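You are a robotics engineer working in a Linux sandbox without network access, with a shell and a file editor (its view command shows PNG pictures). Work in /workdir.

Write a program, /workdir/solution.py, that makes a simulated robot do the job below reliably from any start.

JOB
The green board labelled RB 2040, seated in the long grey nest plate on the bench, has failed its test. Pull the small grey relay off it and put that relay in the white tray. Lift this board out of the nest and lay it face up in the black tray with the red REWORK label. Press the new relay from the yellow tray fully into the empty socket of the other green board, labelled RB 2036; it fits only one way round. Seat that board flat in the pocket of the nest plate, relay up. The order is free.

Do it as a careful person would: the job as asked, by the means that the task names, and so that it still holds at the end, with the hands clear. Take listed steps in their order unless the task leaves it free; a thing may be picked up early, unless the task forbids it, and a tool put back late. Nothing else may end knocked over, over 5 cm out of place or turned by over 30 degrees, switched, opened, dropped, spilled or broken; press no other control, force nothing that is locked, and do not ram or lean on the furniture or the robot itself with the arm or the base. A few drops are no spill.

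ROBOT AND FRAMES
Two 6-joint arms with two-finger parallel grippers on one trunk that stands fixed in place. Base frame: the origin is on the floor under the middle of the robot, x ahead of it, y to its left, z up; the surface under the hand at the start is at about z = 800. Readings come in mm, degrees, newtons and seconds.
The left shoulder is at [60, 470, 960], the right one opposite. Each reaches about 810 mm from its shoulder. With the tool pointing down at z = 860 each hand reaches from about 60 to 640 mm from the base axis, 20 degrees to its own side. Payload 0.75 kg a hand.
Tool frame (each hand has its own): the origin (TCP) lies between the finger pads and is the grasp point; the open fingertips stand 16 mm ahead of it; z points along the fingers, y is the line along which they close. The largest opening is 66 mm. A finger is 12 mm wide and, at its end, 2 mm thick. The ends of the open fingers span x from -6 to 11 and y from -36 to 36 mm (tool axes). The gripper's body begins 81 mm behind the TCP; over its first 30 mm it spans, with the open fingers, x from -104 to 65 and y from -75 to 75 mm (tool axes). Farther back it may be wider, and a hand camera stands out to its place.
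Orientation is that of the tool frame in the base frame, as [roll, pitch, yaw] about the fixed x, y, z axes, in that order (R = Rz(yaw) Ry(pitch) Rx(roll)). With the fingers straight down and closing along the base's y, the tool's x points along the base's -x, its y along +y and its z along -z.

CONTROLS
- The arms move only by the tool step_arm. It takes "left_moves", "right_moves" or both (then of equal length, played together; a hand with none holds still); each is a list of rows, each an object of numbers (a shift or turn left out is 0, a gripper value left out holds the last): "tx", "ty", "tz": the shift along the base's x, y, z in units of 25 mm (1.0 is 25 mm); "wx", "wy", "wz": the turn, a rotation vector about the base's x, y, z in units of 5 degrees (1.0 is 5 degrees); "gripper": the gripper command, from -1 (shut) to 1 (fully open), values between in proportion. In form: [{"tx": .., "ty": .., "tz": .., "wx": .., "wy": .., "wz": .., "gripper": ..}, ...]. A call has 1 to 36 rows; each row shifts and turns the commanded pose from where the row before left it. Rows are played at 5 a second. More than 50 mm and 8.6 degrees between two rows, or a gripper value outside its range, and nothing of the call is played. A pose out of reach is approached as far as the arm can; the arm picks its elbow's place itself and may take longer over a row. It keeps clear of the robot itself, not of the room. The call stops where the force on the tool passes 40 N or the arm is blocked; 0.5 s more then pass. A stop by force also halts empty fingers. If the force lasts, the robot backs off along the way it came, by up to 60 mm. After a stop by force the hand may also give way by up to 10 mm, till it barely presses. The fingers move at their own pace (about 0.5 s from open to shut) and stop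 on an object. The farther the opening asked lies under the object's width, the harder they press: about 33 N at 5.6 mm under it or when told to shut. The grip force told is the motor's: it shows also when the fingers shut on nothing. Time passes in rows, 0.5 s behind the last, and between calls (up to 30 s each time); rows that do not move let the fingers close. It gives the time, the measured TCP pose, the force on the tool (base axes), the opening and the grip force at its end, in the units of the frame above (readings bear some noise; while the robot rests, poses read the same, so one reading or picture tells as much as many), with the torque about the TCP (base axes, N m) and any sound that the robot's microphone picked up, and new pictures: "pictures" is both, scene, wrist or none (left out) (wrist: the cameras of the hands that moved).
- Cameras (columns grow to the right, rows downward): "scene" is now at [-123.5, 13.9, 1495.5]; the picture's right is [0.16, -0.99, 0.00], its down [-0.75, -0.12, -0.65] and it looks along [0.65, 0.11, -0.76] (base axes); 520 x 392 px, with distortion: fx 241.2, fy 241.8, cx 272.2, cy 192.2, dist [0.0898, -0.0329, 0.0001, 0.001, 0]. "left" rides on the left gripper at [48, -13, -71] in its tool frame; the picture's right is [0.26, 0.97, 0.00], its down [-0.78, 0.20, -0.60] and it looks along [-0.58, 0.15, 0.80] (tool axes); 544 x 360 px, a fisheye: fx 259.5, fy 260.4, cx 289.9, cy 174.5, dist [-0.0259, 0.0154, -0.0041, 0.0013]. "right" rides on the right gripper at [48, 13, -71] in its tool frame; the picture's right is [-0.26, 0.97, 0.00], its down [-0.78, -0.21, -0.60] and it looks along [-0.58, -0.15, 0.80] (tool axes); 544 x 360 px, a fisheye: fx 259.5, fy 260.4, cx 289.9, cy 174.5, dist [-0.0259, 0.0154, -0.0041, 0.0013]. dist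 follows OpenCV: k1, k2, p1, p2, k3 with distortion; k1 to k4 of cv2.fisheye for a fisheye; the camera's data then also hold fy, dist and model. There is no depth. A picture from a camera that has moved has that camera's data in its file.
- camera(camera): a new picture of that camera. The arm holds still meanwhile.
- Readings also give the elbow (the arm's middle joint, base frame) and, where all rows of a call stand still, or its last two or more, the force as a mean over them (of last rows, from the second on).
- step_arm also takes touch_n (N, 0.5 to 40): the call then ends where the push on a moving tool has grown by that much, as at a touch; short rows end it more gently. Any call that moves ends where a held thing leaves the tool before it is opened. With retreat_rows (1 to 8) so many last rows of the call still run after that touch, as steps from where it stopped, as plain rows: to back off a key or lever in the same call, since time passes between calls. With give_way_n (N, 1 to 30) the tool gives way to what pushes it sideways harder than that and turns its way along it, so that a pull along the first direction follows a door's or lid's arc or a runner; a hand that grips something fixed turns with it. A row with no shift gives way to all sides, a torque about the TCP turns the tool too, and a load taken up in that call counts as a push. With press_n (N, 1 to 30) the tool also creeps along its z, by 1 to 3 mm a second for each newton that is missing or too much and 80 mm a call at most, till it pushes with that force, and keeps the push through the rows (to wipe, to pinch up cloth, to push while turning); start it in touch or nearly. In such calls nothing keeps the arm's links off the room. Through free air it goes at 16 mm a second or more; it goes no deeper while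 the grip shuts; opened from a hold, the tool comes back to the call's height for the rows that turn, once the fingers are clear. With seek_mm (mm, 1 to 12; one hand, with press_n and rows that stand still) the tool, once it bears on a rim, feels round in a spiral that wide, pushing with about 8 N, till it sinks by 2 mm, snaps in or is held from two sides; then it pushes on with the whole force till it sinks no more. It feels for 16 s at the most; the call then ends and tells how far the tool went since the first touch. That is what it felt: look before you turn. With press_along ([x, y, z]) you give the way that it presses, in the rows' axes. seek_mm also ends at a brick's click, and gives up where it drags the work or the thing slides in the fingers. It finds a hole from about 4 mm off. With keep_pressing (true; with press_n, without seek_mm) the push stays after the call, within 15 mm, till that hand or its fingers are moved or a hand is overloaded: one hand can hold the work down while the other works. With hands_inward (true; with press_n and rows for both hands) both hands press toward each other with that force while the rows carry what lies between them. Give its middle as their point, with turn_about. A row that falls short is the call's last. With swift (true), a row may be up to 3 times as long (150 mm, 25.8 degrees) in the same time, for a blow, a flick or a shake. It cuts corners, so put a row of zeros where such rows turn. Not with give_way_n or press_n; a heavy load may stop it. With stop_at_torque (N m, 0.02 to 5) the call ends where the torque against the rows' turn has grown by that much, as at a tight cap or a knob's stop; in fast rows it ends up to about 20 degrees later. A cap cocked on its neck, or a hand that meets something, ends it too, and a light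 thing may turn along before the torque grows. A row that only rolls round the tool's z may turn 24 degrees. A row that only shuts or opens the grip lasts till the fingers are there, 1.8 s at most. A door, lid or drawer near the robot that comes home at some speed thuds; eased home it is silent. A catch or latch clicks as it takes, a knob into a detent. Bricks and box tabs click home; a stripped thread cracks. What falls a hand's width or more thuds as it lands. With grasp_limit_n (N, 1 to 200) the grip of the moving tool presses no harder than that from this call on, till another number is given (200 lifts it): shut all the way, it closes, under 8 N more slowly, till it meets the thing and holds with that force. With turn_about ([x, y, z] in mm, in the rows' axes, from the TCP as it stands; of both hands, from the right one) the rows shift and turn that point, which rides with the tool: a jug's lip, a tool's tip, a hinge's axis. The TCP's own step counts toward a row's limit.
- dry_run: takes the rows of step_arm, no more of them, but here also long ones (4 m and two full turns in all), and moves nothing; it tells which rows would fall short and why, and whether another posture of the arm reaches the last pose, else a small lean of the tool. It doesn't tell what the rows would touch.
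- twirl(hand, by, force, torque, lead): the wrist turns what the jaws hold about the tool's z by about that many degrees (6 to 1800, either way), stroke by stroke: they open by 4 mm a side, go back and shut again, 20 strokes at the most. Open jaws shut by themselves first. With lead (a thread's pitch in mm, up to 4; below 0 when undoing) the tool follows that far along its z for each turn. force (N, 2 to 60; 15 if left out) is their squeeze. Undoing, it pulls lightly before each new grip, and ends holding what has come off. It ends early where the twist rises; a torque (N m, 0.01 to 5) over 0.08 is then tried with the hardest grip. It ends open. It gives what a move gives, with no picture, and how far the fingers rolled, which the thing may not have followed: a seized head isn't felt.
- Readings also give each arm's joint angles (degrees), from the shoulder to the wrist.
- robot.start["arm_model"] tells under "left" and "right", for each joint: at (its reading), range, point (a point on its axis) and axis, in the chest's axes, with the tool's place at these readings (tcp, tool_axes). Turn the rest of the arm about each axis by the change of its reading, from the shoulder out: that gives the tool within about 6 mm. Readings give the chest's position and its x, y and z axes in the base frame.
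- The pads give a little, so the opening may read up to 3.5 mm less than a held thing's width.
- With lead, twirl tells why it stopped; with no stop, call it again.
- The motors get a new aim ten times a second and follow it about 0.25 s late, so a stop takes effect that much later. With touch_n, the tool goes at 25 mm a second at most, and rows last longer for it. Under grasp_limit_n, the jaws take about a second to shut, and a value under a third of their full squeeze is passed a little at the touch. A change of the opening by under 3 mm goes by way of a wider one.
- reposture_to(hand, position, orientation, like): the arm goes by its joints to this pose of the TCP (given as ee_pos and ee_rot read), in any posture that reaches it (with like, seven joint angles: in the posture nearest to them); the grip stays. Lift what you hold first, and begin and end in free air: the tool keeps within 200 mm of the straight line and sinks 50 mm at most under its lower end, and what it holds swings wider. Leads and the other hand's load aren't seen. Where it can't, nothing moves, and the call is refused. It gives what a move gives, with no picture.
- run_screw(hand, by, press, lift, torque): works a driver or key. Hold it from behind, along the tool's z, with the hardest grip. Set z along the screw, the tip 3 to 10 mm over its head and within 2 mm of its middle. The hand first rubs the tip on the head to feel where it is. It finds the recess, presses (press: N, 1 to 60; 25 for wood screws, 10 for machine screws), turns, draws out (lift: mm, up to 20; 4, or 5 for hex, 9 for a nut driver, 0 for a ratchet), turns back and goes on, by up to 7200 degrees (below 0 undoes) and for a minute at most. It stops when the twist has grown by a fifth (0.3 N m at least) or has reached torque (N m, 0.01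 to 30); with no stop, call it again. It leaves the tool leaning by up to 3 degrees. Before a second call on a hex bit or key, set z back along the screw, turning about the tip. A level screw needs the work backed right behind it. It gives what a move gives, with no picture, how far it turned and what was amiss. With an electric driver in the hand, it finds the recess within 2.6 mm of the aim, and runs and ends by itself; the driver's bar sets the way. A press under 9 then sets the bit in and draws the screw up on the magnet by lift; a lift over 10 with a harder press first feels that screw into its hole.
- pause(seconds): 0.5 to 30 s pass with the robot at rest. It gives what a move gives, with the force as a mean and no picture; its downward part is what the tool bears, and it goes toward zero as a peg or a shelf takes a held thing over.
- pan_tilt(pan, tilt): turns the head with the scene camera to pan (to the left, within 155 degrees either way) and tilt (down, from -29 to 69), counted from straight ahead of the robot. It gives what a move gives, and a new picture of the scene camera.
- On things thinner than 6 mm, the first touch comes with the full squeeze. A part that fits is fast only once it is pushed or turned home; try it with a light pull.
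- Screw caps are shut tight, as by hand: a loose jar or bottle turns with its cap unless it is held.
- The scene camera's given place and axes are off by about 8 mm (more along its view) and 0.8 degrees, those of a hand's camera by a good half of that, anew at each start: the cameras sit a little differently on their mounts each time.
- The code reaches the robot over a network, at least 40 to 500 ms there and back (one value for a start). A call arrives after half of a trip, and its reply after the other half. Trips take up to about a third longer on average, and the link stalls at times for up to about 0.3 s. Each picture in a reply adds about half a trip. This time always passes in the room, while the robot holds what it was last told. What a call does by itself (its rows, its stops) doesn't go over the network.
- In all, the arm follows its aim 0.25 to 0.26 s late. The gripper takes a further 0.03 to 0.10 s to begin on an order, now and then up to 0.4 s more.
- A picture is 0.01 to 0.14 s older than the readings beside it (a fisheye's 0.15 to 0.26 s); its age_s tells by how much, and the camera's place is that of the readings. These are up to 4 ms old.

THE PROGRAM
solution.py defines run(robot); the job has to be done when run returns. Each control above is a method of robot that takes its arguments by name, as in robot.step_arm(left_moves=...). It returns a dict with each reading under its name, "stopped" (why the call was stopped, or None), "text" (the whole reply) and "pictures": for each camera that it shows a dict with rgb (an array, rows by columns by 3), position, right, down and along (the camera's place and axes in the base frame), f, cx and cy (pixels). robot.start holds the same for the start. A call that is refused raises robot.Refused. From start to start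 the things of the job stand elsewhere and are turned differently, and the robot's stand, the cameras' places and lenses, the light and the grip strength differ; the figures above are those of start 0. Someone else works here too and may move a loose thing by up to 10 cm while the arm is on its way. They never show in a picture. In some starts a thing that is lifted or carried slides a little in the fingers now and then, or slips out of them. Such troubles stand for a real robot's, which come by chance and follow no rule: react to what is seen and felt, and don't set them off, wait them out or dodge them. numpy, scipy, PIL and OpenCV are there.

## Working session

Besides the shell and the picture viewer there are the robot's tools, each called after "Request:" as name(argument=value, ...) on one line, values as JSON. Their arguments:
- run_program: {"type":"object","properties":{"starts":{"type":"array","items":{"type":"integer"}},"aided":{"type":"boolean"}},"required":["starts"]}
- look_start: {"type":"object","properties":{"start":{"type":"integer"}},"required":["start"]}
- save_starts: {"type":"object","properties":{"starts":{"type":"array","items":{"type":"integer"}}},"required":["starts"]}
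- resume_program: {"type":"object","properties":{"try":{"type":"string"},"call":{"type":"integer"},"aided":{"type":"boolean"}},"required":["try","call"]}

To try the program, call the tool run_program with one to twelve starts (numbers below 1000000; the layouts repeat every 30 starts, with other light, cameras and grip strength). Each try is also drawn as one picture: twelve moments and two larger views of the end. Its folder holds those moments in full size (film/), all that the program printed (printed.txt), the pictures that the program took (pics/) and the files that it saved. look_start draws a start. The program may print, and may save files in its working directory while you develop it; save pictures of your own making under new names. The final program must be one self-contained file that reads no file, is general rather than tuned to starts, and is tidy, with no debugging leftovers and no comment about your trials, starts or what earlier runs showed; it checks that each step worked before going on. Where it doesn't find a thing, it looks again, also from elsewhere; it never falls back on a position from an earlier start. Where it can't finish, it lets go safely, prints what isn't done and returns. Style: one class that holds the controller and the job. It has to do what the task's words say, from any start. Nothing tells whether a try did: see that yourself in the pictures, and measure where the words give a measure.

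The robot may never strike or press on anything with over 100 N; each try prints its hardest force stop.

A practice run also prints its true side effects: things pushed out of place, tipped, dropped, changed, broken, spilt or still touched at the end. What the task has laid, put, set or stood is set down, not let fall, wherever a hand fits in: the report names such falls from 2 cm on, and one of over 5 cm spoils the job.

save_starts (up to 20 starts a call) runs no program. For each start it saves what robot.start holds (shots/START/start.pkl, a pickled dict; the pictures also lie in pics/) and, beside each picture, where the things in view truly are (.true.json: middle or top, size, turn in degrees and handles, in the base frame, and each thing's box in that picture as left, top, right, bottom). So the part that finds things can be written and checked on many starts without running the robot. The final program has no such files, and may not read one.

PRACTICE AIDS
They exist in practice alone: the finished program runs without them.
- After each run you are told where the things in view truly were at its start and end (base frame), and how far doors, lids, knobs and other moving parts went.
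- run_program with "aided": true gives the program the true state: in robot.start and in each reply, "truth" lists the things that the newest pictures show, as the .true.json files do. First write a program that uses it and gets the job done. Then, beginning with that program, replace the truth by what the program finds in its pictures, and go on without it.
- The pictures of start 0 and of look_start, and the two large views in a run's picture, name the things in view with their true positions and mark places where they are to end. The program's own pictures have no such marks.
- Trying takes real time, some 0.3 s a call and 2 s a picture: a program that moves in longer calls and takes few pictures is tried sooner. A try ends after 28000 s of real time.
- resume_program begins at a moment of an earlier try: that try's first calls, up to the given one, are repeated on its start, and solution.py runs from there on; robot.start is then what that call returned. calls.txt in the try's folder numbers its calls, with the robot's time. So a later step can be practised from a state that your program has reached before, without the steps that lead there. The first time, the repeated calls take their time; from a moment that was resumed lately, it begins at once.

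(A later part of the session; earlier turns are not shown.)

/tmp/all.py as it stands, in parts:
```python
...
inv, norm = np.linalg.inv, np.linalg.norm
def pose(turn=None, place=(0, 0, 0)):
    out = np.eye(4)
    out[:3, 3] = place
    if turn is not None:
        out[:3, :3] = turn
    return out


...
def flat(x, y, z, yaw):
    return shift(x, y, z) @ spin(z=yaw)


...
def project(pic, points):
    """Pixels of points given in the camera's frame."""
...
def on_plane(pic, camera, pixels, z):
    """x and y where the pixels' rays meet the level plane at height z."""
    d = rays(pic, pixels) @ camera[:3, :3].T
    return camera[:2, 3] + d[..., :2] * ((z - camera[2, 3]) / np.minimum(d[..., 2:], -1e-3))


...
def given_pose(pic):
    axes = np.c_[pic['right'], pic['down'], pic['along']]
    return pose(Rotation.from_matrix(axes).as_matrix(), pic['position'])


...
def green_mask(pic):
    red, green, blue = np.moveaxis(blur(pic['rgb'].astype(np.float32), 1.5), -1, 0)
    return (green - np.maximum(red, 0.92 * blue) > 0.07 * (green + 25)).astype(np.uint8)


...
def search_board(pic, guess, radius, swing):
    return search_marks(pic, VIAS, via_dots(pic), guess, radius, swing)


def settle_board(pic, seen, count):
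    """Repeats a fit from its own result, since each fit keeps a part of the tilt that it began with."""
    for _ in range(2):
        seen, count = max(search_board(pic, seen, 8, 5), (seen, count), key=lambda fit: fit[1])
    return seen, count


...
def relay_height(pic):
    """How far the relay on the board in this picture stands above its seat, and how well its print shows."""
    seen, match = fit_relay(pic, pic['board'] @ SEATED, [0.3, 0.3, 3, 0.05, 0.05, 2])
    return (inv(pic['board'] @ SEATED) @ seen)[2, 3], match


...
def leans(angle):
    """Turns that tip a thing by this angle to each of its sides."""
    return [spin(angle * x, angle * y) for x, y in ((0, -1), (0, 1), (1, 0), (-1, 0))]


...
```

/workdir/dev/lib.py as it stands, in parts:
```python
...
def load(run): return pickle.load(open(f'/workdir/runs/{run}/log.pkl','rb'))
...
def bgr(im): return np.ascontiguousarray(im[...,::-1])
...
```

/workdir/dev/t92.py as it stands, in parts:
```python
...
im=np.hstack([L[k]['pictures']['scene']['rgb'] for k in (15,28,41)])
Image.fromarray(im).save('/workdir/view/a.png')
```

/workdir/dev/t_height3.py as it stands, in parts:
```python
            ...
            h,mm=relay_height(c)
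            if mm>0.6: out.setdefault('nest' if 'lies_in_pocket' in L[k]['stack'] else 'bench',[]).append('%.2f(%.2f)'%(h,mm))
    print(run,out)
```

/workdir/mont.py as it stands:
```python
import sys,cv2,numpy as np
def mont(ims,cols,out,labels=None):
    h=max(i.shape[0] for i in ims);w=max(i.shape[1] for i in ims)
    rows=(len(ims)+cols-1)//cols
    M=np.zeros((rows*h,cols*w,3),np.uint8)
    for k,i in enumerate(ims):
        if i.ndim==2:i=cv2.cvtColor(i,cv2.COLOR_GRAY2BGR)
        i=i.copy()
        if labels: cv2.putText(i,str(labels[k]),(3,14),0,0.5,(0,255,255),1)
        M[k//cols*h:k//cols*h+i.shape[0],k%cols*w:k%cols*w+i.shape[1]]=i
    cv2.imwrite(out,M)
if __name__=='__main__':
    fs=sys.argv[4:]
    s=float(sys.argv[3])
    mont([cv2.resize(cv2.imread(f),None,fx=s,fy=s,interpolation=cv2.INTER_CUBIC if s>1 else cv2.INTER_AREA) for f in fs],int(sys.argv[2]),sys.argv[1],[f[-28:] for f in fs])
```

Request:
run_program(starts=[120,121,122,123,124,125,126,127,128,129])

```text
start 120: the program ran to its end; ended at 530 s after 187 calls; force stops 0; side effects: none; picture: runs/048_start120/film.png
truly, at the start (base frame, mm): relay board middle [500.0, 112.0, 816.0], turned 90.0 degrees; plug-in relay middle [496.0, 130.0, 820.0], turned 90.0 degrees; weighing tray middle [301.0, 156.0, 817.0], turned -101.0 degrees; rework tray top [297.0, -110.0, 804.0], turned -88.0 degrees; empty-socket board middle [289.0, 305.0, 806.0], turned 90.0 degrees; grey nest pocket top [500.0, 112.0, 809.0], turned 90.0 degrees; rework tray middle [297.0, -110.0, 811.0], turned -88.0 degrees; plug-in relay middle [445.0, 367.0, 810.0], turned 90.0 degrees; relay tray middle [430.0, 392.0, 809.0], turned 90.0 degrees; nest plate middle [500.0, 82.0,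 812.0], turned 90.0 degrees; start button middle [555.0, 547.0, 860.0], slid to -0.0 (shut 0.0, open 4.0); emergency stop button middle [620.0, 555.0, 878.0], slid to 0.0 (shut 0.0, open 8.0); reset button middle [555.0, 605.0, 860.0], slid to -0.0 (shut 0.0, open 4.0); mode dial middle [580.0, 680.0, 864.0], turned to 0.0 degrees (shut 0.0, open 120.0)
truly, at the end (base frame, mm): relay board middle [281.0, -95.0, 810.0], turned -82.0 degrees; plug-in relay middle [300.0, 150.0, 810.0], turned -99.0 degrees; weighing tray middle [301.0, 156.0, 817.0], turned -101.0 degrees; rework tray top [297.0, -110.0, 804.0], turned -88.0 degrees; empty-socket board middle [501.0, 111.0, 816.0], turned 90.0 degrees; grey nest pocket top [500.0, 112.0, 809.0], turned 90.0 degrees; relay tray middle [430.0, 392.0, 809.0], turned 90.0 degrees; lid valve lever middle [552.0, -445.0, 896.0], turned to -25.0 degrees (shut -25.0, open 25.0); start button middle [555.0, 547.0, 860.0], slid to -0.0 (shut 0.0, open 4.0); reset button middle [555.0, 605.0, 860.0], slid to -0.0 (shut 0.0, open 4.0); emergency stop button middle [620.0, 555.0, 878.0], slid to 0.0 (shut 0.0, open 8.0); rework tray middle [297.0, -110.0, 811.0], turned -88.0 degrees; mode dial middle [580.0, 680.0, 864.0], turned to 0.0 degrees (shut 0.0, open 120.0); tool drawer middle [408.0, -410.0, 617.0], slid to 0.0 (shut 0.0, open 380.0); plug-in relay middle [497.0, 129.0, 820.0], turned 90.0 degrees
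truly, parts that move: start button slides from 0 (shut) to 4 (open) mm: -0 at the start, -0 to -0 on the way, -0 at the end; emergency stop button slides from 0 (shut) to 8 (open) mm: 0 at the start, 0 to 0 on the way, 0 at the end; reset button slides from 0 (shut) to 4 (open) mm: -0 at the start, -0 to -0 on the way, -0 at the end; mode dial turns from 0 (shut) to 120 (open) degrees: 0 at the start, 0 to 0 on the way, 0 at the end; lid valve lever turns from -25 (shut) to 25 (open) degrees: -25 at the start, -25 to -25 on the way, -25 at the end; tool drawer slides from 0 (shut) to 380 (open) mm: 0 at the start, 0 to 0 on the way, 0 at the end; acrylic lid turns from 0 (shut) to 80 (open) degrees: -0 at the start, -0 to -0 on the way, -0 at the end; outer clamp bar turns from 0 (shut) to 88 (open) degrees: 0 at the start, 0 to 0 on the way, 0 at the end
Done: putting the old relay in the white tray
Done: laying board RB 2040 in the black tray
Done: pressing the new relay into board RB 2036
Done: seating board RB 2036 in the nest

start 121: the program ran to its end; ended at 403 s after 156 calls; force stops 0; side effects: none; picture: runs/048_start121/film.png
truly, at the start (base frame, mm): relay board middle [548.0, 60.0, 816.0], turned 90.0 degrees; plug-in relay middle [544.0, 78.0, 820.0], turned 90.0 degrees; weighing tray middle [362.0, 81.0, 817.0], turned 95.0 degrees; rework tray top [352.0, -192.0, 804.0], turned 84.0 degrees; empty-socket board middle [341.0, 270.0, 806.0], turned 53.0 degrees; grey nest pocket top [548.0, 60.0, 809.0], turned 90.0 degrees; rework tray middle [352.0, -192.0, 811.0], turned 84.0 degrees; plug-in relay middle [493.0, 315.0, 810.0], turned 90.0 degrees; relay tray middle [478.0, 340.0, 809.0], turned 90.0 degrees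; nest plate middle [548.0, 30.0, 812.0], turned 90.0 degrees
truly, at the end (base frame, mm): relay board middle [357.0, -151.0, 810.0], turned 84.0 degrees; plug-in relay middle [360.0, 77.0, 810.0], turned 96.0 degrees; weighing tray middle [362.0, 82.0, 817.0], turned 95.0 degrees; rework tray top [352.0, -192.0, 804.0], turned 84.0 degrees; empty-socket board middle [548.0, 59.0, 816.0], turned 90.0 degrees; grey nest pocket top [548.0, 60.0, 809.0], turned 90.0 degrees; lid valve lever middle [552.0, -445.0, 896.0], turned to -25.0 degrees (shut -25.0, open 25.0); relay tray middle [478.0, 340.0, 809.0], turned 90.0 degrees; rework tray middle [352.0, -192.0, 811.0], turned 84.0 degrees; start button middle [555.0, 547.0, 860.0], slid to -0.0 (shut 0.0, open 4.0); reset button middle [555.0, 605.0, 860.0], slid to -0.0 (shut 0.0, open 4.0); emergency stop button middle [620.0, 555.0, 878.0], slid to 0.0 (shut 0.0, open 8.0); mode dial middle [580.0, 680.0, 864.0], turned to 0.0 degrees (shut 0.0, open 120.0); tool drawer middle [408.0, -410.0, 617.0], slid to 0.0 (shut 0.0, open 380.0)
truly, parts that move: start button slides from 0 (shut) to 4 (open) mm: -0 at the start, -0 to -0 on the way, -0 at the end; reset button slides from 0 (shut) to 4 (open) mm: -0 at the start, -0 to -0 on the way, -0 at the end; emergency stop button slides from 0 (shut) to 8 (open) mm: 0 at the start, 0 to 0 on the way, 0 at the end; mode dial turns from 0 (shut) to 120 (open) degrees: 0 at the start, 0 to 0 on the way, 0 at the end; lid valve lever turns from -25 (shut) to 25 (open) degrees: -25 at the start, -25 to -25 on the way, -25 at the end; tool drawer slides from 0 (shut) to 380 (open) mm: 0 at the start, 0 to 0 on the way, 0 at the end; acrylic lid turns from 0 (shut)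 to 80 (open) degrees: -0 at the start, -0 to -0 on the way, -0 at the end; outer clamp bar turns from 0 (shut) to 88 (open) degrees: 0 at the start, 0 to 0 on the way, 0 at the end
Done: putting the old relay in the white tray
Done: laying board RB 2040 in the black tray
Done: pressing the new relay into board RB 2036
Done: seating board RB 2036 in the nest

start 122: the program ran to its end; ended at 573 s after 187 calls; force stops 0; side effects: none; picture: runs/048_start122/film.png
truly, at the start (base frame, mm): relay board middle [550.0, 181.0, 816.0], turned 90.0 degrees; plug-in relay middle [546.0, 199.0, 820.0], turned 90.0 degrees; weighing tray middle [370.0, 181.0, 817.0], turned 90.0 degrees; rework tray top [380.0, -39.0, 804.0], turned 90.0 degrees; empty-socket board middle [315.0, 413.0, 806.0], turned -101.0 degrees; grey nest pocket top [550.0, 181.0, 809.0], turned 90.0 degrees; rework tray middle [380.0, -39.0, 811.0], turned 90.0 degrees; relay tray middle [480.0, 461.0, 809.0], turned 90.0 degrees; plug-in relay middle [495.0, 436.0, 810.0], turned 90.0 degrees; nest plate middle [550.0, 151.0, 812.0], turned 90.0 degrees; start button middle [605.0, 547.0, 860.0], slid to -0.0 (shut 0.0, open 4.0); reset button middle [605.0, 605.0, 860.0], slid to -0.0 (shut 0.0, open 4.0); emergency stop button middle [670.0, 555.0, 878.0], slid to 0.0 (shut 0.0, open 8.0); mode dial middle [630.0, 680.0, 864.0], turned to 0.0 degrees (shut 0.0, open 120.0)
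truly, at the end (base frame, mm): relay board middle [373.0, 6.0, 810.0], turned 91.0 degrees; plug-in relay middle [370.0, 162.0, 810.0], turned 90.0 degrees; weighing tray middle [370.0, 181.0, 817.0], turned 90.0 degrees; rework tray top [380.0, -39.0, 804.0], turned 90.0 degrees; empty-socket board middle [550.0, 181.0, 816.0], turned 90.0 degrees; grey nest pocket top [550.0, 181.0, 809.0], turned 90.0 degrees; relay tray middle [480.0, 461.0, 809.0], turned 90.0 degrees; lid valve lever middle [602.0, -445.0, 896.0], turned to -25.0 degrees (shut -25.0, open 25.0); start button middle [605.0, 547.0, 860.0], slid to -0.0 (shut 0.0, open 4.0); plug-in relay middle [546.0, 199.0, 820.0], turned 90.0 degrees
truly, parts that move: start button slides from 0 (shut) to 4 (open) mm: -0 at the start, -0 to -0 on the way, -0 at the end; reset button slides from 0 (shut) to 4 (open) mm: -0 at the start, -0 to -0 on the way, -0 at the end; emergency stop button slides from 0 (shut) to 8 (open) mm: 0 at the start, 0 to 0 on the way, 0 at the end; mode dial turns from 0 (shut) to 120 (open) degrees: 0 at the start, 0 to 0 on the way, 0 at the end; lid valve lever turns from -25 (shut) to 25 (open) degrees: -25 at the start, -25 to -25 on the way, -25 at the end; acrylic lid turns from 0 (shut) to 80 (open) degrees: -0 at the start, -0 to -0 on the way, -0 at the end; outer clamp bar turns from 0 (shut) to 88 (open) degrees: 0 at the start, 0 to 0 on the way, 0 at the end; outer toggle clamp turns from 0 (shut) to 58 (open) degrees: -0 at the start, -0 to -0 on the way, -0 at the end
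Trouble: board RB 2040 slipped out of the left hand
Done: putting the old relay in the white tray
Done: laying board RB 2040 in the black tray
Done: pressing the new relay into board RB 2036
Done: seating board RB 2036 in the nest

start 123: the program ran to its end; ended at 459 s after 168 calls; force stops 0; side effects: none; picture: runs/048_start123/film.png
truly, at the start (base frame, mm): relay board middle [500.0, 18.0, 816.0], turned 90.0 degrees; plug-in relay middle [496.0, 36.0, 820.0], turned 90.0 degrees; weighing tray middle [320.0, 18.0, 817.0], turned 90.0 degrees; rework tray top [330.0, -202.0, 804.0], turned 90.0 degrees; empty-socket board middle [305.0, 180.0, 806.0], turned -113.0 degrees; grey nest pocket top [500.0, 18.0, 809.0], turned 90.0 degrees; rework tray middle [330.0, -202.0, 811.0], turned 90.0 degrees; nest plate middle [500.0, -12.0, 812.0], turned 90.0 degrees; plug-in relay middle [445.0, 273.0, 810.0], turned 90.0 degrees; relay tray middle [430.0, 298.0, 809.0], turned 90.0 degrees; start button middle [555.0, 447.0, 860.0], slid to -0.0 (shut 0.0, open 4.0)
truly, at the end (base frame, mm): relay board middle [327.0, -181.0, 810.0], turned 88.0 degrees; plug-in relay middle [323.0, 21.0, 810.0], turned 90.0 degrees; weighing tray middle [320.0, 18.0, 817.0], turned 90.0 degrees; rework tray top [330.0, -202.0, 804.0], turned 90.0 degrees; empty-socket board middle [501.0, 18.0, 816.0], turned 90.0 degrees; grey nest pocket top [501.0, 18.0, 809.0], turned 90.0 degrees; relay tray middle [430.0, 298.0, 809.0], turned 90.0 degrees; rework tray middle [330.0, -202.0, 811.0], turned 90.0 degrees; lid valve lever middle [552.0, -545.0, 896.0], turned to -25.0 degrees (shut -25.0, open 25.0); start button middle [555.0,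 447.0, 860.0], slid to -0.0 (shut 0.0, open 4.0); reset button middle [555.0, 505.0, 860.0], slid to -0.0 (shut 0.0, open 4.0); mode dial middle [580.0, 580.0, 864.0], turned to 0.0 degrees (shut 0.0, open 120.0); emergency stop button middle [620.0, 455.0, 878.0], slid to 0.0 (shut 0.0, open 8.0); tester power switch middle [580.0, 648.0, 864.0], turned to 60.0 degrees (shut 0.0, open 60.0); tool drawer middle [408.0, -510.0, 617.0], slid to 0.0 (shut 0.0, open 380.0)
truly, parts that move: start button slides from 0 (shut) to 4 (open) mm: -0 at the start, -0 to -0 on the way, -0 at the end; reset button slides from 0 (shut) to 4 (open) mm: -0 at the start, -0 to -0 on the way, -0 at the end; mode dial turns from 0 (shut) to 120 (open) degrees: 0 at the start, 0 to 0 on the way, 0 at the end; emergency stop button slides from 0 (shut) to 8 (open) mm: 0 at the start, 0 to 0 on the way, 0 at the end; tester power switch turns from 0 (shut) to 60 (open) degrees: 60 at the start, 60 to 60 on the way, 60 at the end; tool drawer slides from 0 (shut) to 380 (open) mm: 0 at the start, 0 to 0 on the way, 0 at the end; lid valve lever turns from -25 (shut) to 25 (open) degrees: -25 at the start, -25 to -25 on the way, -25 at the end; acrylic lid turns from 0 (shut) to 80 (open) degrees: -0 at the start, -0 to -0 on the way, -0 at the end
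Done: putting the old relay in the white tray
Done: laying board RB 2040 in the black tray
Done: pressing the new relay into board RB 2036
Done: seating board RB 2036 in the nest

start 124: the program ran to its end; ended at 460 s after 164 calls; force stops 0; side effects: none; picture: runs/048_start124/film.png
truly, at the start (base frame, mm): relay board middle [500.0, 193.0, 816.0], turned 90.0 degrees; plug-in relay middle [496.0, 211.0, 820.0], turned 90.0 degrees; weighing tray middle [294.0, 241.0, 817.0], turned -126.0 degrees; rework tray top [330.0, -27.0, 804.0], turned 90.0 degrees; empty-socket board middle [290.0, 445.0, 806.0], turned 7.0 degrees; grey nest pocket top [500.0, 193.0, 809.0], turned 90.0 degrees; rework tray middle [330.0, -27.0, 811.0], turned 90.0 degrees; nest plate middle [500.0, 163.0, 812.0], turned 90.0 degrees; plug-in relay middle [445.0, 448.0, 810.0], turned 90.0 degrees; relay tray middle [430.0, 473.0, 809.0], turned 90.0 degrees; start button middle [555.0, 497.0, 860.0], slid to -0.0 (shut 0.0, open 4.0); reset button middle [555.0, 555.0, 860.0], slid to -0.0 (shut 0.0, open 4.0); emergency stop button middle [620.0, 505.0, 878.0], slid to 0.0 (shut 0.0, open 8.0); mode dial middle [580.0, 630.0, 864.0], turned to 0.0 degrees (shut 0.0, open 120.0)
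truly, at the end (base frame, mm): relay board middle [326.0, -4.0, 810.0], turned -87.0 degrees; plug-in relay middle [318.0, 232.0, 810.0], turned -95.0 degrees; weighing tray middle [294.0, 241.0, 817.0], turned -126.0 degrees; rework tray top [330.0, -27.0, 804.0], turned 90.0 degrees; empty-socket board middle [499.0, 193.0, 816.0], turned 90.0 degrees; grey nest pocket top [500.0, 193.0, 809.0], turned 90.0 degrees; relay tray middle [430.0, 473.0, 809.0], turned 90.0 degrees; lid valve lever middle [552.0, -495.0, 896.0], turned to -25.0 degrees (shut -25.0, open 25.0); plug-in relay middle [495.0, 211.0, 820.0], turned 90.0 degrees; emergency stop button middle [620.0, 505.0, 878.0], slid to 0.0 (shut 0.0, open 8.0); mode dial middle [580.0, 630.0, 864.0], turned to 0.0 degrees (shut 0.0, open 120.0); tool drawer middle [408.0, -460.0, 617.0], slid to 0.0 (shut 0.0, open 380.0); nest plate middle [500.0, 163.0, 812.0], turned 90.0 degrees; tester power switch middle [580.0, 698.0, 864.0], turned to 60.0 degrees (shut 0.0, open 60.0)
truly, parts that move: start button slides from 0 (shut) to 4 (open) mm: -0 at the start, -0 to -0 on the way, -0 at the end; reset button slides from 0 (shut) to 4 (open) mm: -0 at the start, -0 to -0 on the way, -0 at the end; emergency stop button slides from 0 (shut) to 8 (open) mm: 0 at the start, 0 to 0 on the way, 0 at the end; mode dial turns from 0 (shut) to 120 (open) degrees: 0 at the start, 0 to 0 on the way, 0 at the end; tester power switch turns from 0 (shut) to 60 (open) degrees: 60 at the start, 60 to 60 on the way, 60 at the end; lid valve lever turns from -25 (shut) to 25 (open) degrees: -25 at the start, -25 to -25 on the way, -25 at the end; tool drawer slides from 0 (shut) to 380 (open) mm: 0 at the start, 0 to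 0 on the way, 0 at the end; outer clamp bar turns from 0 (shut) to 88 (open) degrees: 0 at the start, 0 to 0 on the way, 0 at the end
Done: putting the old relay in the white tray
Done: laying board RB 2040 in the black tray
Done: pressing the new relay into board RB 2036
Done: seating board RB 2036 in the nest

start 125: the program ran to its end; ended at 536 s after 186 calls; force stops 0; side effects: none; picture: runs/048_start125/film.png
truly, at the start (base frame, mm): relay board middle [551.0, 10.0, 816.0], turned 90.0 degrees; plug-in relay middle [547.0, 28.0, 820.0], turned 90.0 degrees; weighing tray middle [371.0, 10.0, 817.0], turned 90.0 degrees; rework tray top [381.0, -210.0, 804.0], turned 90.0 degrees; empty-socket board middle [286.0, 159.0, 806.0], turned 114.0 degrees; grey nest pocket top [551.0, 10.0, 809.0], turned 90.0 degrees; rework tray middle [381.0, -210.0, 811.0], turned 90.0 degrees; plug-in relay middle [496.0, 265.0, 810.0], turned 90.0 degrees; relay tray middle [481.0, 290.0, 809.0], turned 90.0 degrees; nest plate middle [551.0, -20.0, 812.0], turned 90.0 degrees
truly, at the end (base frame, mm): relay board middle [383.0, -161.0, 810.0], turned 91.0 degrees; plug-in relay middle [383.0, -4.0, 810.0], turned 90.0 degrees; weighing tray middle [371.0, 10.0, 817.0], turned 90.0 degrees; rework tray top [381.0, -210.0, 804.0], turned 90.0 degrees; empty-socket board middle [551.0, 9.0, 816.0], turned 90.0 degrees; grey nest pocket top [551.0, 10.0, 809.0], turned 90.0 degrees; lid valve lever middle [552.0, -495.0, 896.0], turned to -25.0 degrees (shut -25.0, open 25.0); start button middle [555.0, 497.0, 860.0], slid to -0.0 (shut 0.0, open 4.0); rework tray middle [381.0, -210.0, 811.0], turned 90.0 degrees; reset button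 middle [555.0, 555.0, 860.0], slid to -0.0 (shut 0.0, open 4.0); relay tray middle [481.0, 290.0, 809.0], turned 90.0 degrees; emergency stop button middle [620.0, 505.0, 878.0], slid to 0.0 (shut 0.0, open 8.0); mode dial middle [580.0, 630.0, 864.0], turned to 0.0 degrees (shut 0.0, open 120.0); tool drawer middle [408.0, -460.0, 617.0], slid to 0.0 (shut 0.0, open 380.0); tester power switch middle [580.0, 698.0, 864.0], turned to 60.0 degrees (shut 0.0, open 60.0)
truly, parts that move: start button slides from 0 (shut) to 4 (open) mm: -0 at the start, -0 to -0 on the way, -0 at the end; reset button slides from 0 (shut) to 4 (open) mm: -0 at the start, -0 to -0 on the way, -0 at the end; emergency stop button slides from 0 (shut) to 8 (open) mm: 0 at the start, 0 to 0 on the way, 0 at the end; mode dial turns from 0 (shut) to 120 (open) degrees: 0 at the start, 0 to 0 on the way, 0 at the end; tester power switch turns from 0 (shut) to 60 (open) degrees: 60 at the start, 60 to 60 on the way, 60 at the end; lid valve lever turns from -25 (shut) to 25 (open) degrees: -25 at the start, -25 to -25 on the way, -25 at the end; tool drawer slides from 0 (shut) to 380 (open) mm: 0 at the start, 0 to 0 on the way, 0 at the end; acrylic lid turns from 0 (shut) to 80 (open) degrees: -0 at the start, -0 to -0 on the way, -0 at the end
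Done: putting the old relay in the white tray
Done: laying board RB 2040 in the black tray
Done: pressing the new relay into board RB 2036
Done: seating board RB 2036 in the nest

start 126: the program ran to its end; ended at 433 s after 161 calls; force stops 0; side effects: none; picture: runs/048_start126/film.png
truly, at the start (base frame, mm): relay board middle [500.0, 177.0, 816.0], turned 90.0 degrees; plug-in relay middle [496.0, 195.0, 820.0], turned 90.0 degrees; weighing tray middle [288.0, 184.0, 817.0], turned -4.0 degrees; rework tray top [330.0, -43.0, 804.0], turned 90.0 degrees; empty-socket board middle [293.0, 373.0, 806.0], turned 16.0 degrees; grey nest pocket top [500.0, 177.0, 809.0], turned 90.0 degrees; lid valve lever middle [552.0, -445.0, 896.0], turned to -25.0 degrees (shut -25.0, open 25.0); plug-in relay middle [445.0, 432.0, 810.0], turned 90.0 degrees; relay tray middle [430.0, 457.0, 809.0], turned 90.0 degrees; start button middle [555.0, 547.0, 860.0], slid to -0.0 (shut 0.0, open 4.0); reset button middle [555.0, 605.0, 860.0], slid to -0.0 (shut 0.0, open 4.0); emergency stop button middle [620.0, 555.0, 878.0], slid to 0.0 (shut 0.0, open 8.0); mode dial middle [580.0, 680.0, 864.0], turned to 0.0 degrees (shut 0.0, open 120.0); nest plate middle [500.0, 147.0, 812.0], turned 90.0 degrees; tester power switch middle [580.0, 748.0, 864.0], turned to 60.0 degrees (shut 0.0, open 60.0); tool drawer middle [408.0, -410.0, 617.0], slid to 0.0 (shut 0.0, open 380.0)
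truly, at the end (base frame, mm): relay board middle [332.0, -18.0, 810.0], turned -90.0 degrees; plug-in relay middle [294.0, 173.0, 810.0], turned -108.0 degrees; weighing tray middle [288.0, 184.0, 817.0], turned -4.0 degrees; rework tray top [330.0, -43.0, 804.0], turned 90.0 degrees; empty-socket board middle [501.0, 176.0, 816.0], turned 90.0 degrees; grey nest pocket top [500.0, 177.0, 809.0], turned 90.0 degrees; relay tray middle [430.0, 457.0, 809.0], turned 90.0 degrees; lid valve lever middle [552.0, -445.0, 896.0], turned to -25.0 degrees (shut -25.0, open 25.0); start button middle [555.0, 547.0, 860.0], slid to -0.0 (shut 0.0, open 4.0); plug-in relay middle [497.0, 194.0, 820.0], turned 91.0 degrees; emergency stop button middle [620.0, 555.0, 878.0], slid to 0.0 (shut 0.0, open 8.0); tool drawer middle [408.0, -410.0, 617.0], slid to 0.0 (shut 0.0, open 380.0); nest plate middle [500.0, 147.0, 812.0], turned 90.0 degrees
truly, parts that move: lid valve lever turns from -25 (shut) to 25 (open) degrees: -25 at the start, -25 to -25 on the way, -25 at the end; start button slides from 0 (shut) to 4 (open) mm: -0 at the start, -0 to -0 on the way, -0 at the end; reset button slides from 0 (shut) to 4 (open) mm: -0 at the start, -0 to -0 on the way, -0 at the end; emergency stop button slides from 0 (shut) to 8 (open) mm: 0 at the start, 0 to 0 on the way, 0 at the end; mode dial turns from 0 (shut) to 120 (open) degrees: 0 at the start, 0 to 0 on the way, 0 at the end; tester power switch turns from 0 (shut) to 60 (open) degrees: 60 at the start, 60 to 60 on the way, 60 at the end; tool drawer slides from 0 (shut) to 380 (open) mm: 0 at the start, 0 to 0 on the way, 0 at the end; acrylic lid turns from 0 (shut) to 80 (open) degrees: -0 at the start, -0 to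 -0 on the way, -0 at the end
Done: putting the old relay in the white tray
Done: laying board RB 2040 in the black tray
Done: pressing the new relay into board RB 2036
Done: seating board RB 2036 in the nest

start 127: the program ran to its end; ended at 567 s after 184 calls; force stops 0; side effects: none; picture: runs/048_start127/film.png
truly, at the start (base frame, mm): relay board middle [500.0, 184.0, 816.0], turned 90.0 degrees; plug-in relay middle [496.0, 202.0, 820.0], turned 90.0 degrees; weighing tray middle [322.0, 228.0, 817.0], turned 88.0 degrees; rework tray top [308.0, -109.0, 804.0], turned -92.0 degrees; empty-socket board middle [286.0, 398.0, 806.0], turned -78.0 degrees; grey nest pocket top [500.0, 184.0, 809.0], turned 90.0 degrees; lid valve lever middle [552.0, -495.0, 896.0], turned to -25.0 degrees (shut -25.0, open 25.0); plug-in relay middle [445.0, 439.0, 810.0], turned 90.0 degrees; relay tray middle [430.0, 464.0, 809.0], turned 90.0 degrees; start button middle [555.0, 497.0, 860.0], slid to -0.0 (shut 0.0, open 4.0); nest plate middle [500.0, 154.0, 812.0], turned 90.0 degrees; reset button middle [555.0, 555.0, 860.0], slid to -0.0 (shut 0.0, open 4.0); emergency stop button middle [620.0, 505.0, 878.0], slid to 0.0 (shut 0.0, open 8.0); tool drawer middle [408.0, -460.0, 617.0], slid to 0.0 (shut 0.0, open 380.0); rework tray middle [308.0, -109.0, 811.0], turned -92.0 degrees
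truly, at the end (base frame, mm): relay board middle [297.0, -98.0, 810.0], turned -93.0 degrees; plug-in relay middle [316.0, 202.0, 810.0], turned -89.0 degrees; weighing tray middle [322.0, 228.0, 817.0], turned 88.0 degrees; rework tray top [308.0, -109.0, 804.0], turned -92.0 degrees; empty-socket board middle [501.0, 184.0, 816.0], turned 90.0 degrees; grey nest pocket top [500.0, 184.0, 809.0], turned 90.0 degrees; relay tray middle [430.0, 464.0, 809.0], turned 90.0 degrees; lid valve lever middle [552.0, -495.0, 896.0], turned to -25.0 degrees (shut -25.0, open 25.0); start button middle [555.0, 497.0, 860.0], slid to -0.0 (shut 0.0, open 4.0); emergency stop button middle [620.0, 505.0, 878.0], slid to 0.0 (shut 0.0, open 8.0); mode dial middle [580.0, 630.0, 864.0], turned to 0.0 degrees (shut 0.0, open 120.0); plug-in relay middle [497.0, 202.0, 820.0], turned 90.0 degrees; rework tray middle [308.0, -109.0, 811.0], turned -92.0 degrees; tool drawer middle [408.0, -460.0, 617.0], slid to 0.0 (shut 0.0, open 380.0); tester power switch middle [580.0, 698.0, 864.0], turned to 60.0 degrees (shut 0.0, open 60.0); nest plate middle [500.0, 154.0, 812.0], turned 90.0 degrees
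truly, parts that move: lid valve lever turns from -25 (shut) to 25 (open) degrees: -25 at the start, -25 to -25 on the way, -25 at the end; start button slides from 0 (shut) to 4 (open) mm: -0 at the start, -0 to -0 on the way, -0 at the end; reset button slides from 0 (shut) to 4 (open) mm: -0 at the start, -0 to -0 on the way, -0 at the end; emergency stop button slides from 0 (shut) to 8 (open) mm: 0 at the start, 0 to 0 on the way, 0 at the end; tool drawer slides from 0 (shut) to 380 (open) mm: 0 at the start, 0 to 0 on the way, 0 at the end; mode dial turns from 0 (shut) to 120 (open) degrees: 0 at the start, 0 to 0 on the way, 0 at the end; outer clamp bar turns from 0 (shut) to 88 (open) degrees: 0 at the start, 0 to 0 on the way, 0 at the end; outer toggle clamp turns from 0 (shut) to 58 (open) degrees: -0 at the start, -0 to -0 on the way, -0 at the end
Done: putting the old relay in the white tray
Done: laying board RB 2040 in the black tray
Done: pressing the new relay into board RB 2036
Done: seating board RB 2036 in the nest

start 128: the program ran to its end; ended at 503 s after 183 calls; force stops 0; side effects: none; picture: runs/048_start128/film.png
truly, at the start (base frame, mm): relay board middle [500.0, -108.0, 816.0], turned 90.0 degrees; plug-in relay middle [496.0, -90.0, 820.0], turned 90.0 degrees; weighing tray middle [316.0, -116.0, 817.0], turned 179.0 degrees; rework tray top [330.0, -328.0, 804.0], turned 90.0 degrees; empty-socket board middle [287.0, 63.0, 806.0], turned 74.0 degrees; grey nest pocket top [500.0, -108.0, 809.0], turned 90.0 degrees; plug-in relay middle [445.0, 147.0, 810.0], turned 90.0 degrees; relay tray middle [430.0, 172.0, 809.0], turned 90.0 degrees; rework tray middle [330.0, -328.0, 811.0], turned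 90.0 degrees; lid valve lever middle [552.0, -445.0, 896.0], turned to -25.0 degrees (shut -25.0, open 25.0); nest plate middle [500.0, -138.0, 812.0], turned 90.0 degrees
truly, at the end (base frame, mm): relay board middle [327.0, -336.0, 810.0], turned -90.0 degrees; plug-in relay middle [316.0, -102.0, 810.0], turned -164.0 degrees; weighing tray middle [317.0, -114.0, 817.0], turned 179.0 degrees; rework tray top [330.0, -328.0, 804.0], turned 90.0 degrees; empty-socket board middle [500.0, -108.0, 816.0], turned 91.0 degrees; grey nest pocket top [500.0, -108.0, 809.0], turned 90.0 degrees; rework tray middle [330.0, -328.0, 811.0], turned 90.0 degrees; lid valve lever middle [552.0, -445.0, 896.0], turned to -25.0 degrees (shut -25.0, open 25.0); start button middle [555.0, 547.0, 860.0], slid to -0.0 (shut 0.0, open 4.0); reset button middle [555.0, 605.0, 860.0], slid to -0.0 (shut 0.0, open 4.0); relay tray middle [430.0, 172.0, 809.0], turned 90.0 degrees; emergency stop button middle [620.0, 555.0, 878.0], slid to 0.0 (shut 0.0, open 8.0); mode dial middle [580.0, 680.0, 864.0], turned to 0.0 degrees (shut 0.0, open 120.0); tool drawer middle [408.0, -410.0, 617.0], slid to 0.0 (shut 0.0, open 380.0)
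truly, parts that move: lid valve lever turns from -25 (shut) to 25 (open) degrees: -25 at the start, -25 to -25 on the way, -25 at the end; start button slides from 0 (shut) to 4 (open) mm: -0 at the start, -0 to -0 on the way, -0 at the end; emergency stop button slides from 0 (shut) to 8 (open) mm: 0 at the start, 0 to 0 on the way, 0 at the end; tool drawer slides from 0 (shut) to 380 (open) mm: 0 at the start, 0 to 0 on the way, 0 at the end; reset button slides from 0 (shut) to 4 (open) mm: -0 at the start, -0 to -0 on the way, -0 at the end; mode dial turns from 0 (shut) to 120 (open) degrees: 0 at the start, 0 to 0 on the way, 0 at the end; acrylic lid turns from 0 (shut) to 80 (open) degrees: -0 at the start, -0 to -0 on the way, -0 at the end; inner clamp bar turns from 0 (shut) to 88 (open) degrees: 0 at the start, 0 to 0 on the way, 0 at the end
Done: putting the old relay in the white tray
Done: laying board RB 2040 in the black tray
Done: pressing the new relay into board RB 2036
Done: seating board RB 2036 in the nest

start 129: the program ran to its end; ended at 510 s after 162 calls; force stops 0; side effects: none; picture: runs/048_start129/film.png
truly, at the start (base frame, mm): relay board middle [455.0, 10.0, 816.0], turned 90.0 degrees; plug-in relay middle [451.0, 28.0, 820.0], turned 90.0 degrees; weighing tray middle [275.0, 10.0, 817.0], turned 90.0 degrees; rework tray top [285.0, -210.0, 804.0], turned 90.0 degrees; empty-socket board middle [276.0, 165.0, 806.0], turned 178.0 degrees; grey nest pocket top [455.0, 10.0, 809.0], turned 90.0 degrees; plug-in relay middle [400.0, 265.0, 810.0], turned 90.0 degrees; relay tray middle [385.0, 290.0, 809.0], turned 90.0 degrees; rework tray middle [285.0, -210.0, 811.0], turned 90.0 degrees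; nest plate middle [455.0, -20.0, 812.0], turned 90.0 degrees; start button middle [555.0, 497.0, 860.0], slid to -0.0 (shut 0.0, open 4.0); emergency stop button middle [620.0, 505.0, 878.0], slid to 0.0 (shut 0.0, open 8.0); reset button middle [555.0, 555.0, 860.0], slid to -0.0 (shut 0.0, open 4.0); outer clamp bar middle [824.0, 217.0, 917.0], turned to 0.0 degrees (shut 0.0, open 88.0); outer toggle clamp middle [835.0, 245.0, 952.0], turned to -0.0 degrees (shut 0.0, open 58.0)
truly, at the end (base frame, mm): relay board middle [288.0, -202.0, 810.0], turned 90.0 degrees; plug-in relay middle [281.0, 8.0, 810.0], turned 105.0 degrees; weighing tray middle [275.0, 10.0, 817.0], turned 90.0 degrees; rework tray top [285.0, -210.0, 804.0], turned 90.0 degrees; empty-socket board middle [455.0, 8.0, 816.0], turned 90.0 degrees; grey nest pocket top [455.0, 9.0, 809.0], turned 90.0 degrees; relay tray middle [385.0, 290.0, 809.0], turned 90.0 degrees; rework tray middle [285.0, -210.0, 811.0], turned 90.0 degrees; lid valve lever middle [552.0, -495.0, 896.0], turned to -25.0 degrees (shut -25.0, open 25.0); start button middle [555.0, 497.0, 860.0], slid to -0.0 (shut 0.0, open 4.0); reset button middle [555.0, 555.0, 860.0], slid to -0.0 (shut 0.0, open 4.0); emergency stop button middle [620.0, 505.0, 878.0], slid to 0.0 (shut 0.0, open 8.0); mode dial middle [580.0, 630.0, 864.0], turned to 0.0 degrees (shut 0.0, open 120.0); tool drawer middle [408.0, -460.0, 617.0], slid to 0.0 (shut 0.0, open 380.0); tester power switch middle [580.0, 698.0, 864.0], turned to 60.0 degrees (shut 0.0, open 60.0)
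truly, parts that move: start button slides from 0 (shut) to 4 (open) mm: -0 at the start, -0 to -0 on the way, -0 at the end; emergency stop button slides from 0 (shut) to 8 (open) mm: 0 at the start, 0 to 0 on the way, 0 at the end; reset button slides from 0 (shut) to 4 (open) mm: -0 at the start, -0 to -0 on the way, -0 at the end; outer clamp bar turns from 0 (shut) to 88 (open) degrees: 0 at the start, 0 to 0 on the way, 0 at the end; outer toggle clamp turns from 0 (shut) to 58 (open) degrees: -0 at the start, -0 to -0 on the way, -0 at the end; mode dial turns from 0 (shut) to 120 (open) degrees: 0 at the start, 0 to 0 on the way, 0 at the end; tester power switch turns from 0 (shut) to 60 (open) degrees: 60 at the start, 60 to 60 on the way, 60 at the end; lid valve lever turns from -25 (shut) to 25 (open) degrees: -25 at the start, -25 to -25 on the way, -25 at the end
Done: putting the old relay in the white tray
Done: laying board RB 2040 in the black tray
Done: pressing the new relay into board RB 2036
Done: seating board RB 2036 in the nest
```

```bash
cd /workdir/dev; ls ../runs/048_start121 ../runs/048_start121/pics | tail -12 | tr '\n' ' '; cat > t_end.py <<'E'
from lib import *
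from PIL import Image
ims=[]
for d in sorted(glob.glob(f'../runs/{sys.argv[1]}_start*')):
    fs=sorted(f for f in glob.glob(d+'/pics/*.png') if 'scene' not in f)[-3:];out=[];best=None
    for f in fs:
        c=json.load(open(f[:-4]+'.json'));c={k:np.array(v) if isinstance(v,list) else v for k,v in c.items()};c['rgb']=np.array(Image.open(f).convert('RGB'))
        c.setdefault('f',c.get('fx'))
        m=np.ones(c['rgb'].shape[:2],np.float32);m[:3]=m[-3:]=0;m[:,:3]=m[:,-3:]=0;c['open']=m;C=given_pose(c)
        n,lab,st,cen=cv2.connectedComponentsWithStats(cv2.morphologyEx(green_mask(c),cv2.MORPH_CLOSE,np.ones((15,15))));i=1+st[1:,4].argmax()
        xy=on_plane(c,C,cen[i][None],811)[0]
        s,n=max((search_board(c,inv(C)@flat(*xy,811,90)@l,30,10) for l in [pose()]+leans(4)),key=lambda f:f[1]);s,n=settle_board(c,s,n)
        if n<12: out.append('-');continue
        c['board']=s;h,mt=relay_height(c);out.append('%.2f(%.2f)'%(h,mt))
        if best is None or mt>best[0]: best=(mt,c,s)
    print(d[-8:],*out)
    _,c,s=best;u=project(c,s[:3,3]);im=cv2.getRectSubPix(bgr(c['rgb']),(230,200),(float(u[0]),float(u[1])));im=cv2.resize(im,None,fx=1.4,fy=1.4,interpolation=cv2.INTER_CUBIC);cv2.putText(im,d[-3:],(2,16),0,.6,(0,0,255),2);ims.append(im)
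W=5 if len(ims)<=10 else 6
while len(ims)%W: ims.append(ims[0]*0)
cv2.imwrite('/workdir/view/a.png',np.vstack([np.hstack(ims[i:i+W]) for i in range(0,len(ims),W)]))
E
python t_end.py 048
```

```text
167_left.json 167_left.png 170_left.json 170_left.png 177_left.json 177_left.png 179_left.json 179_left.png 181_left.json 181_left.png 184_scene.json 184_scene.png start120 -0.16(0.99) 1.22(0.99) 0.29(0.97)
start121 0.09(0.98) 0.77(0.69) 0.09(0.98)
start122 0.03(0.98) 0.20(0.98) 0.11(0.98)
start123 0.19(0.97) 0.06(0.96) 0.20(0.96)
start124 0.28(0.99) 0.22(0.99) -0.29(0.96)
start125 0.11(0.98) 0.02(0.97) 0.18(0.97)
start126 -0.41(0.97) 0.35(0.98) -0.09(0.95)
start127 0.38(0.98) 0.13(0.98) 0.06(0.96)
start128 -0.26(0.97) -0.11(0.98) 0.29(0.99)
start129 0.29(0.99) 0.18(0.99) 0.17(0.98)
```

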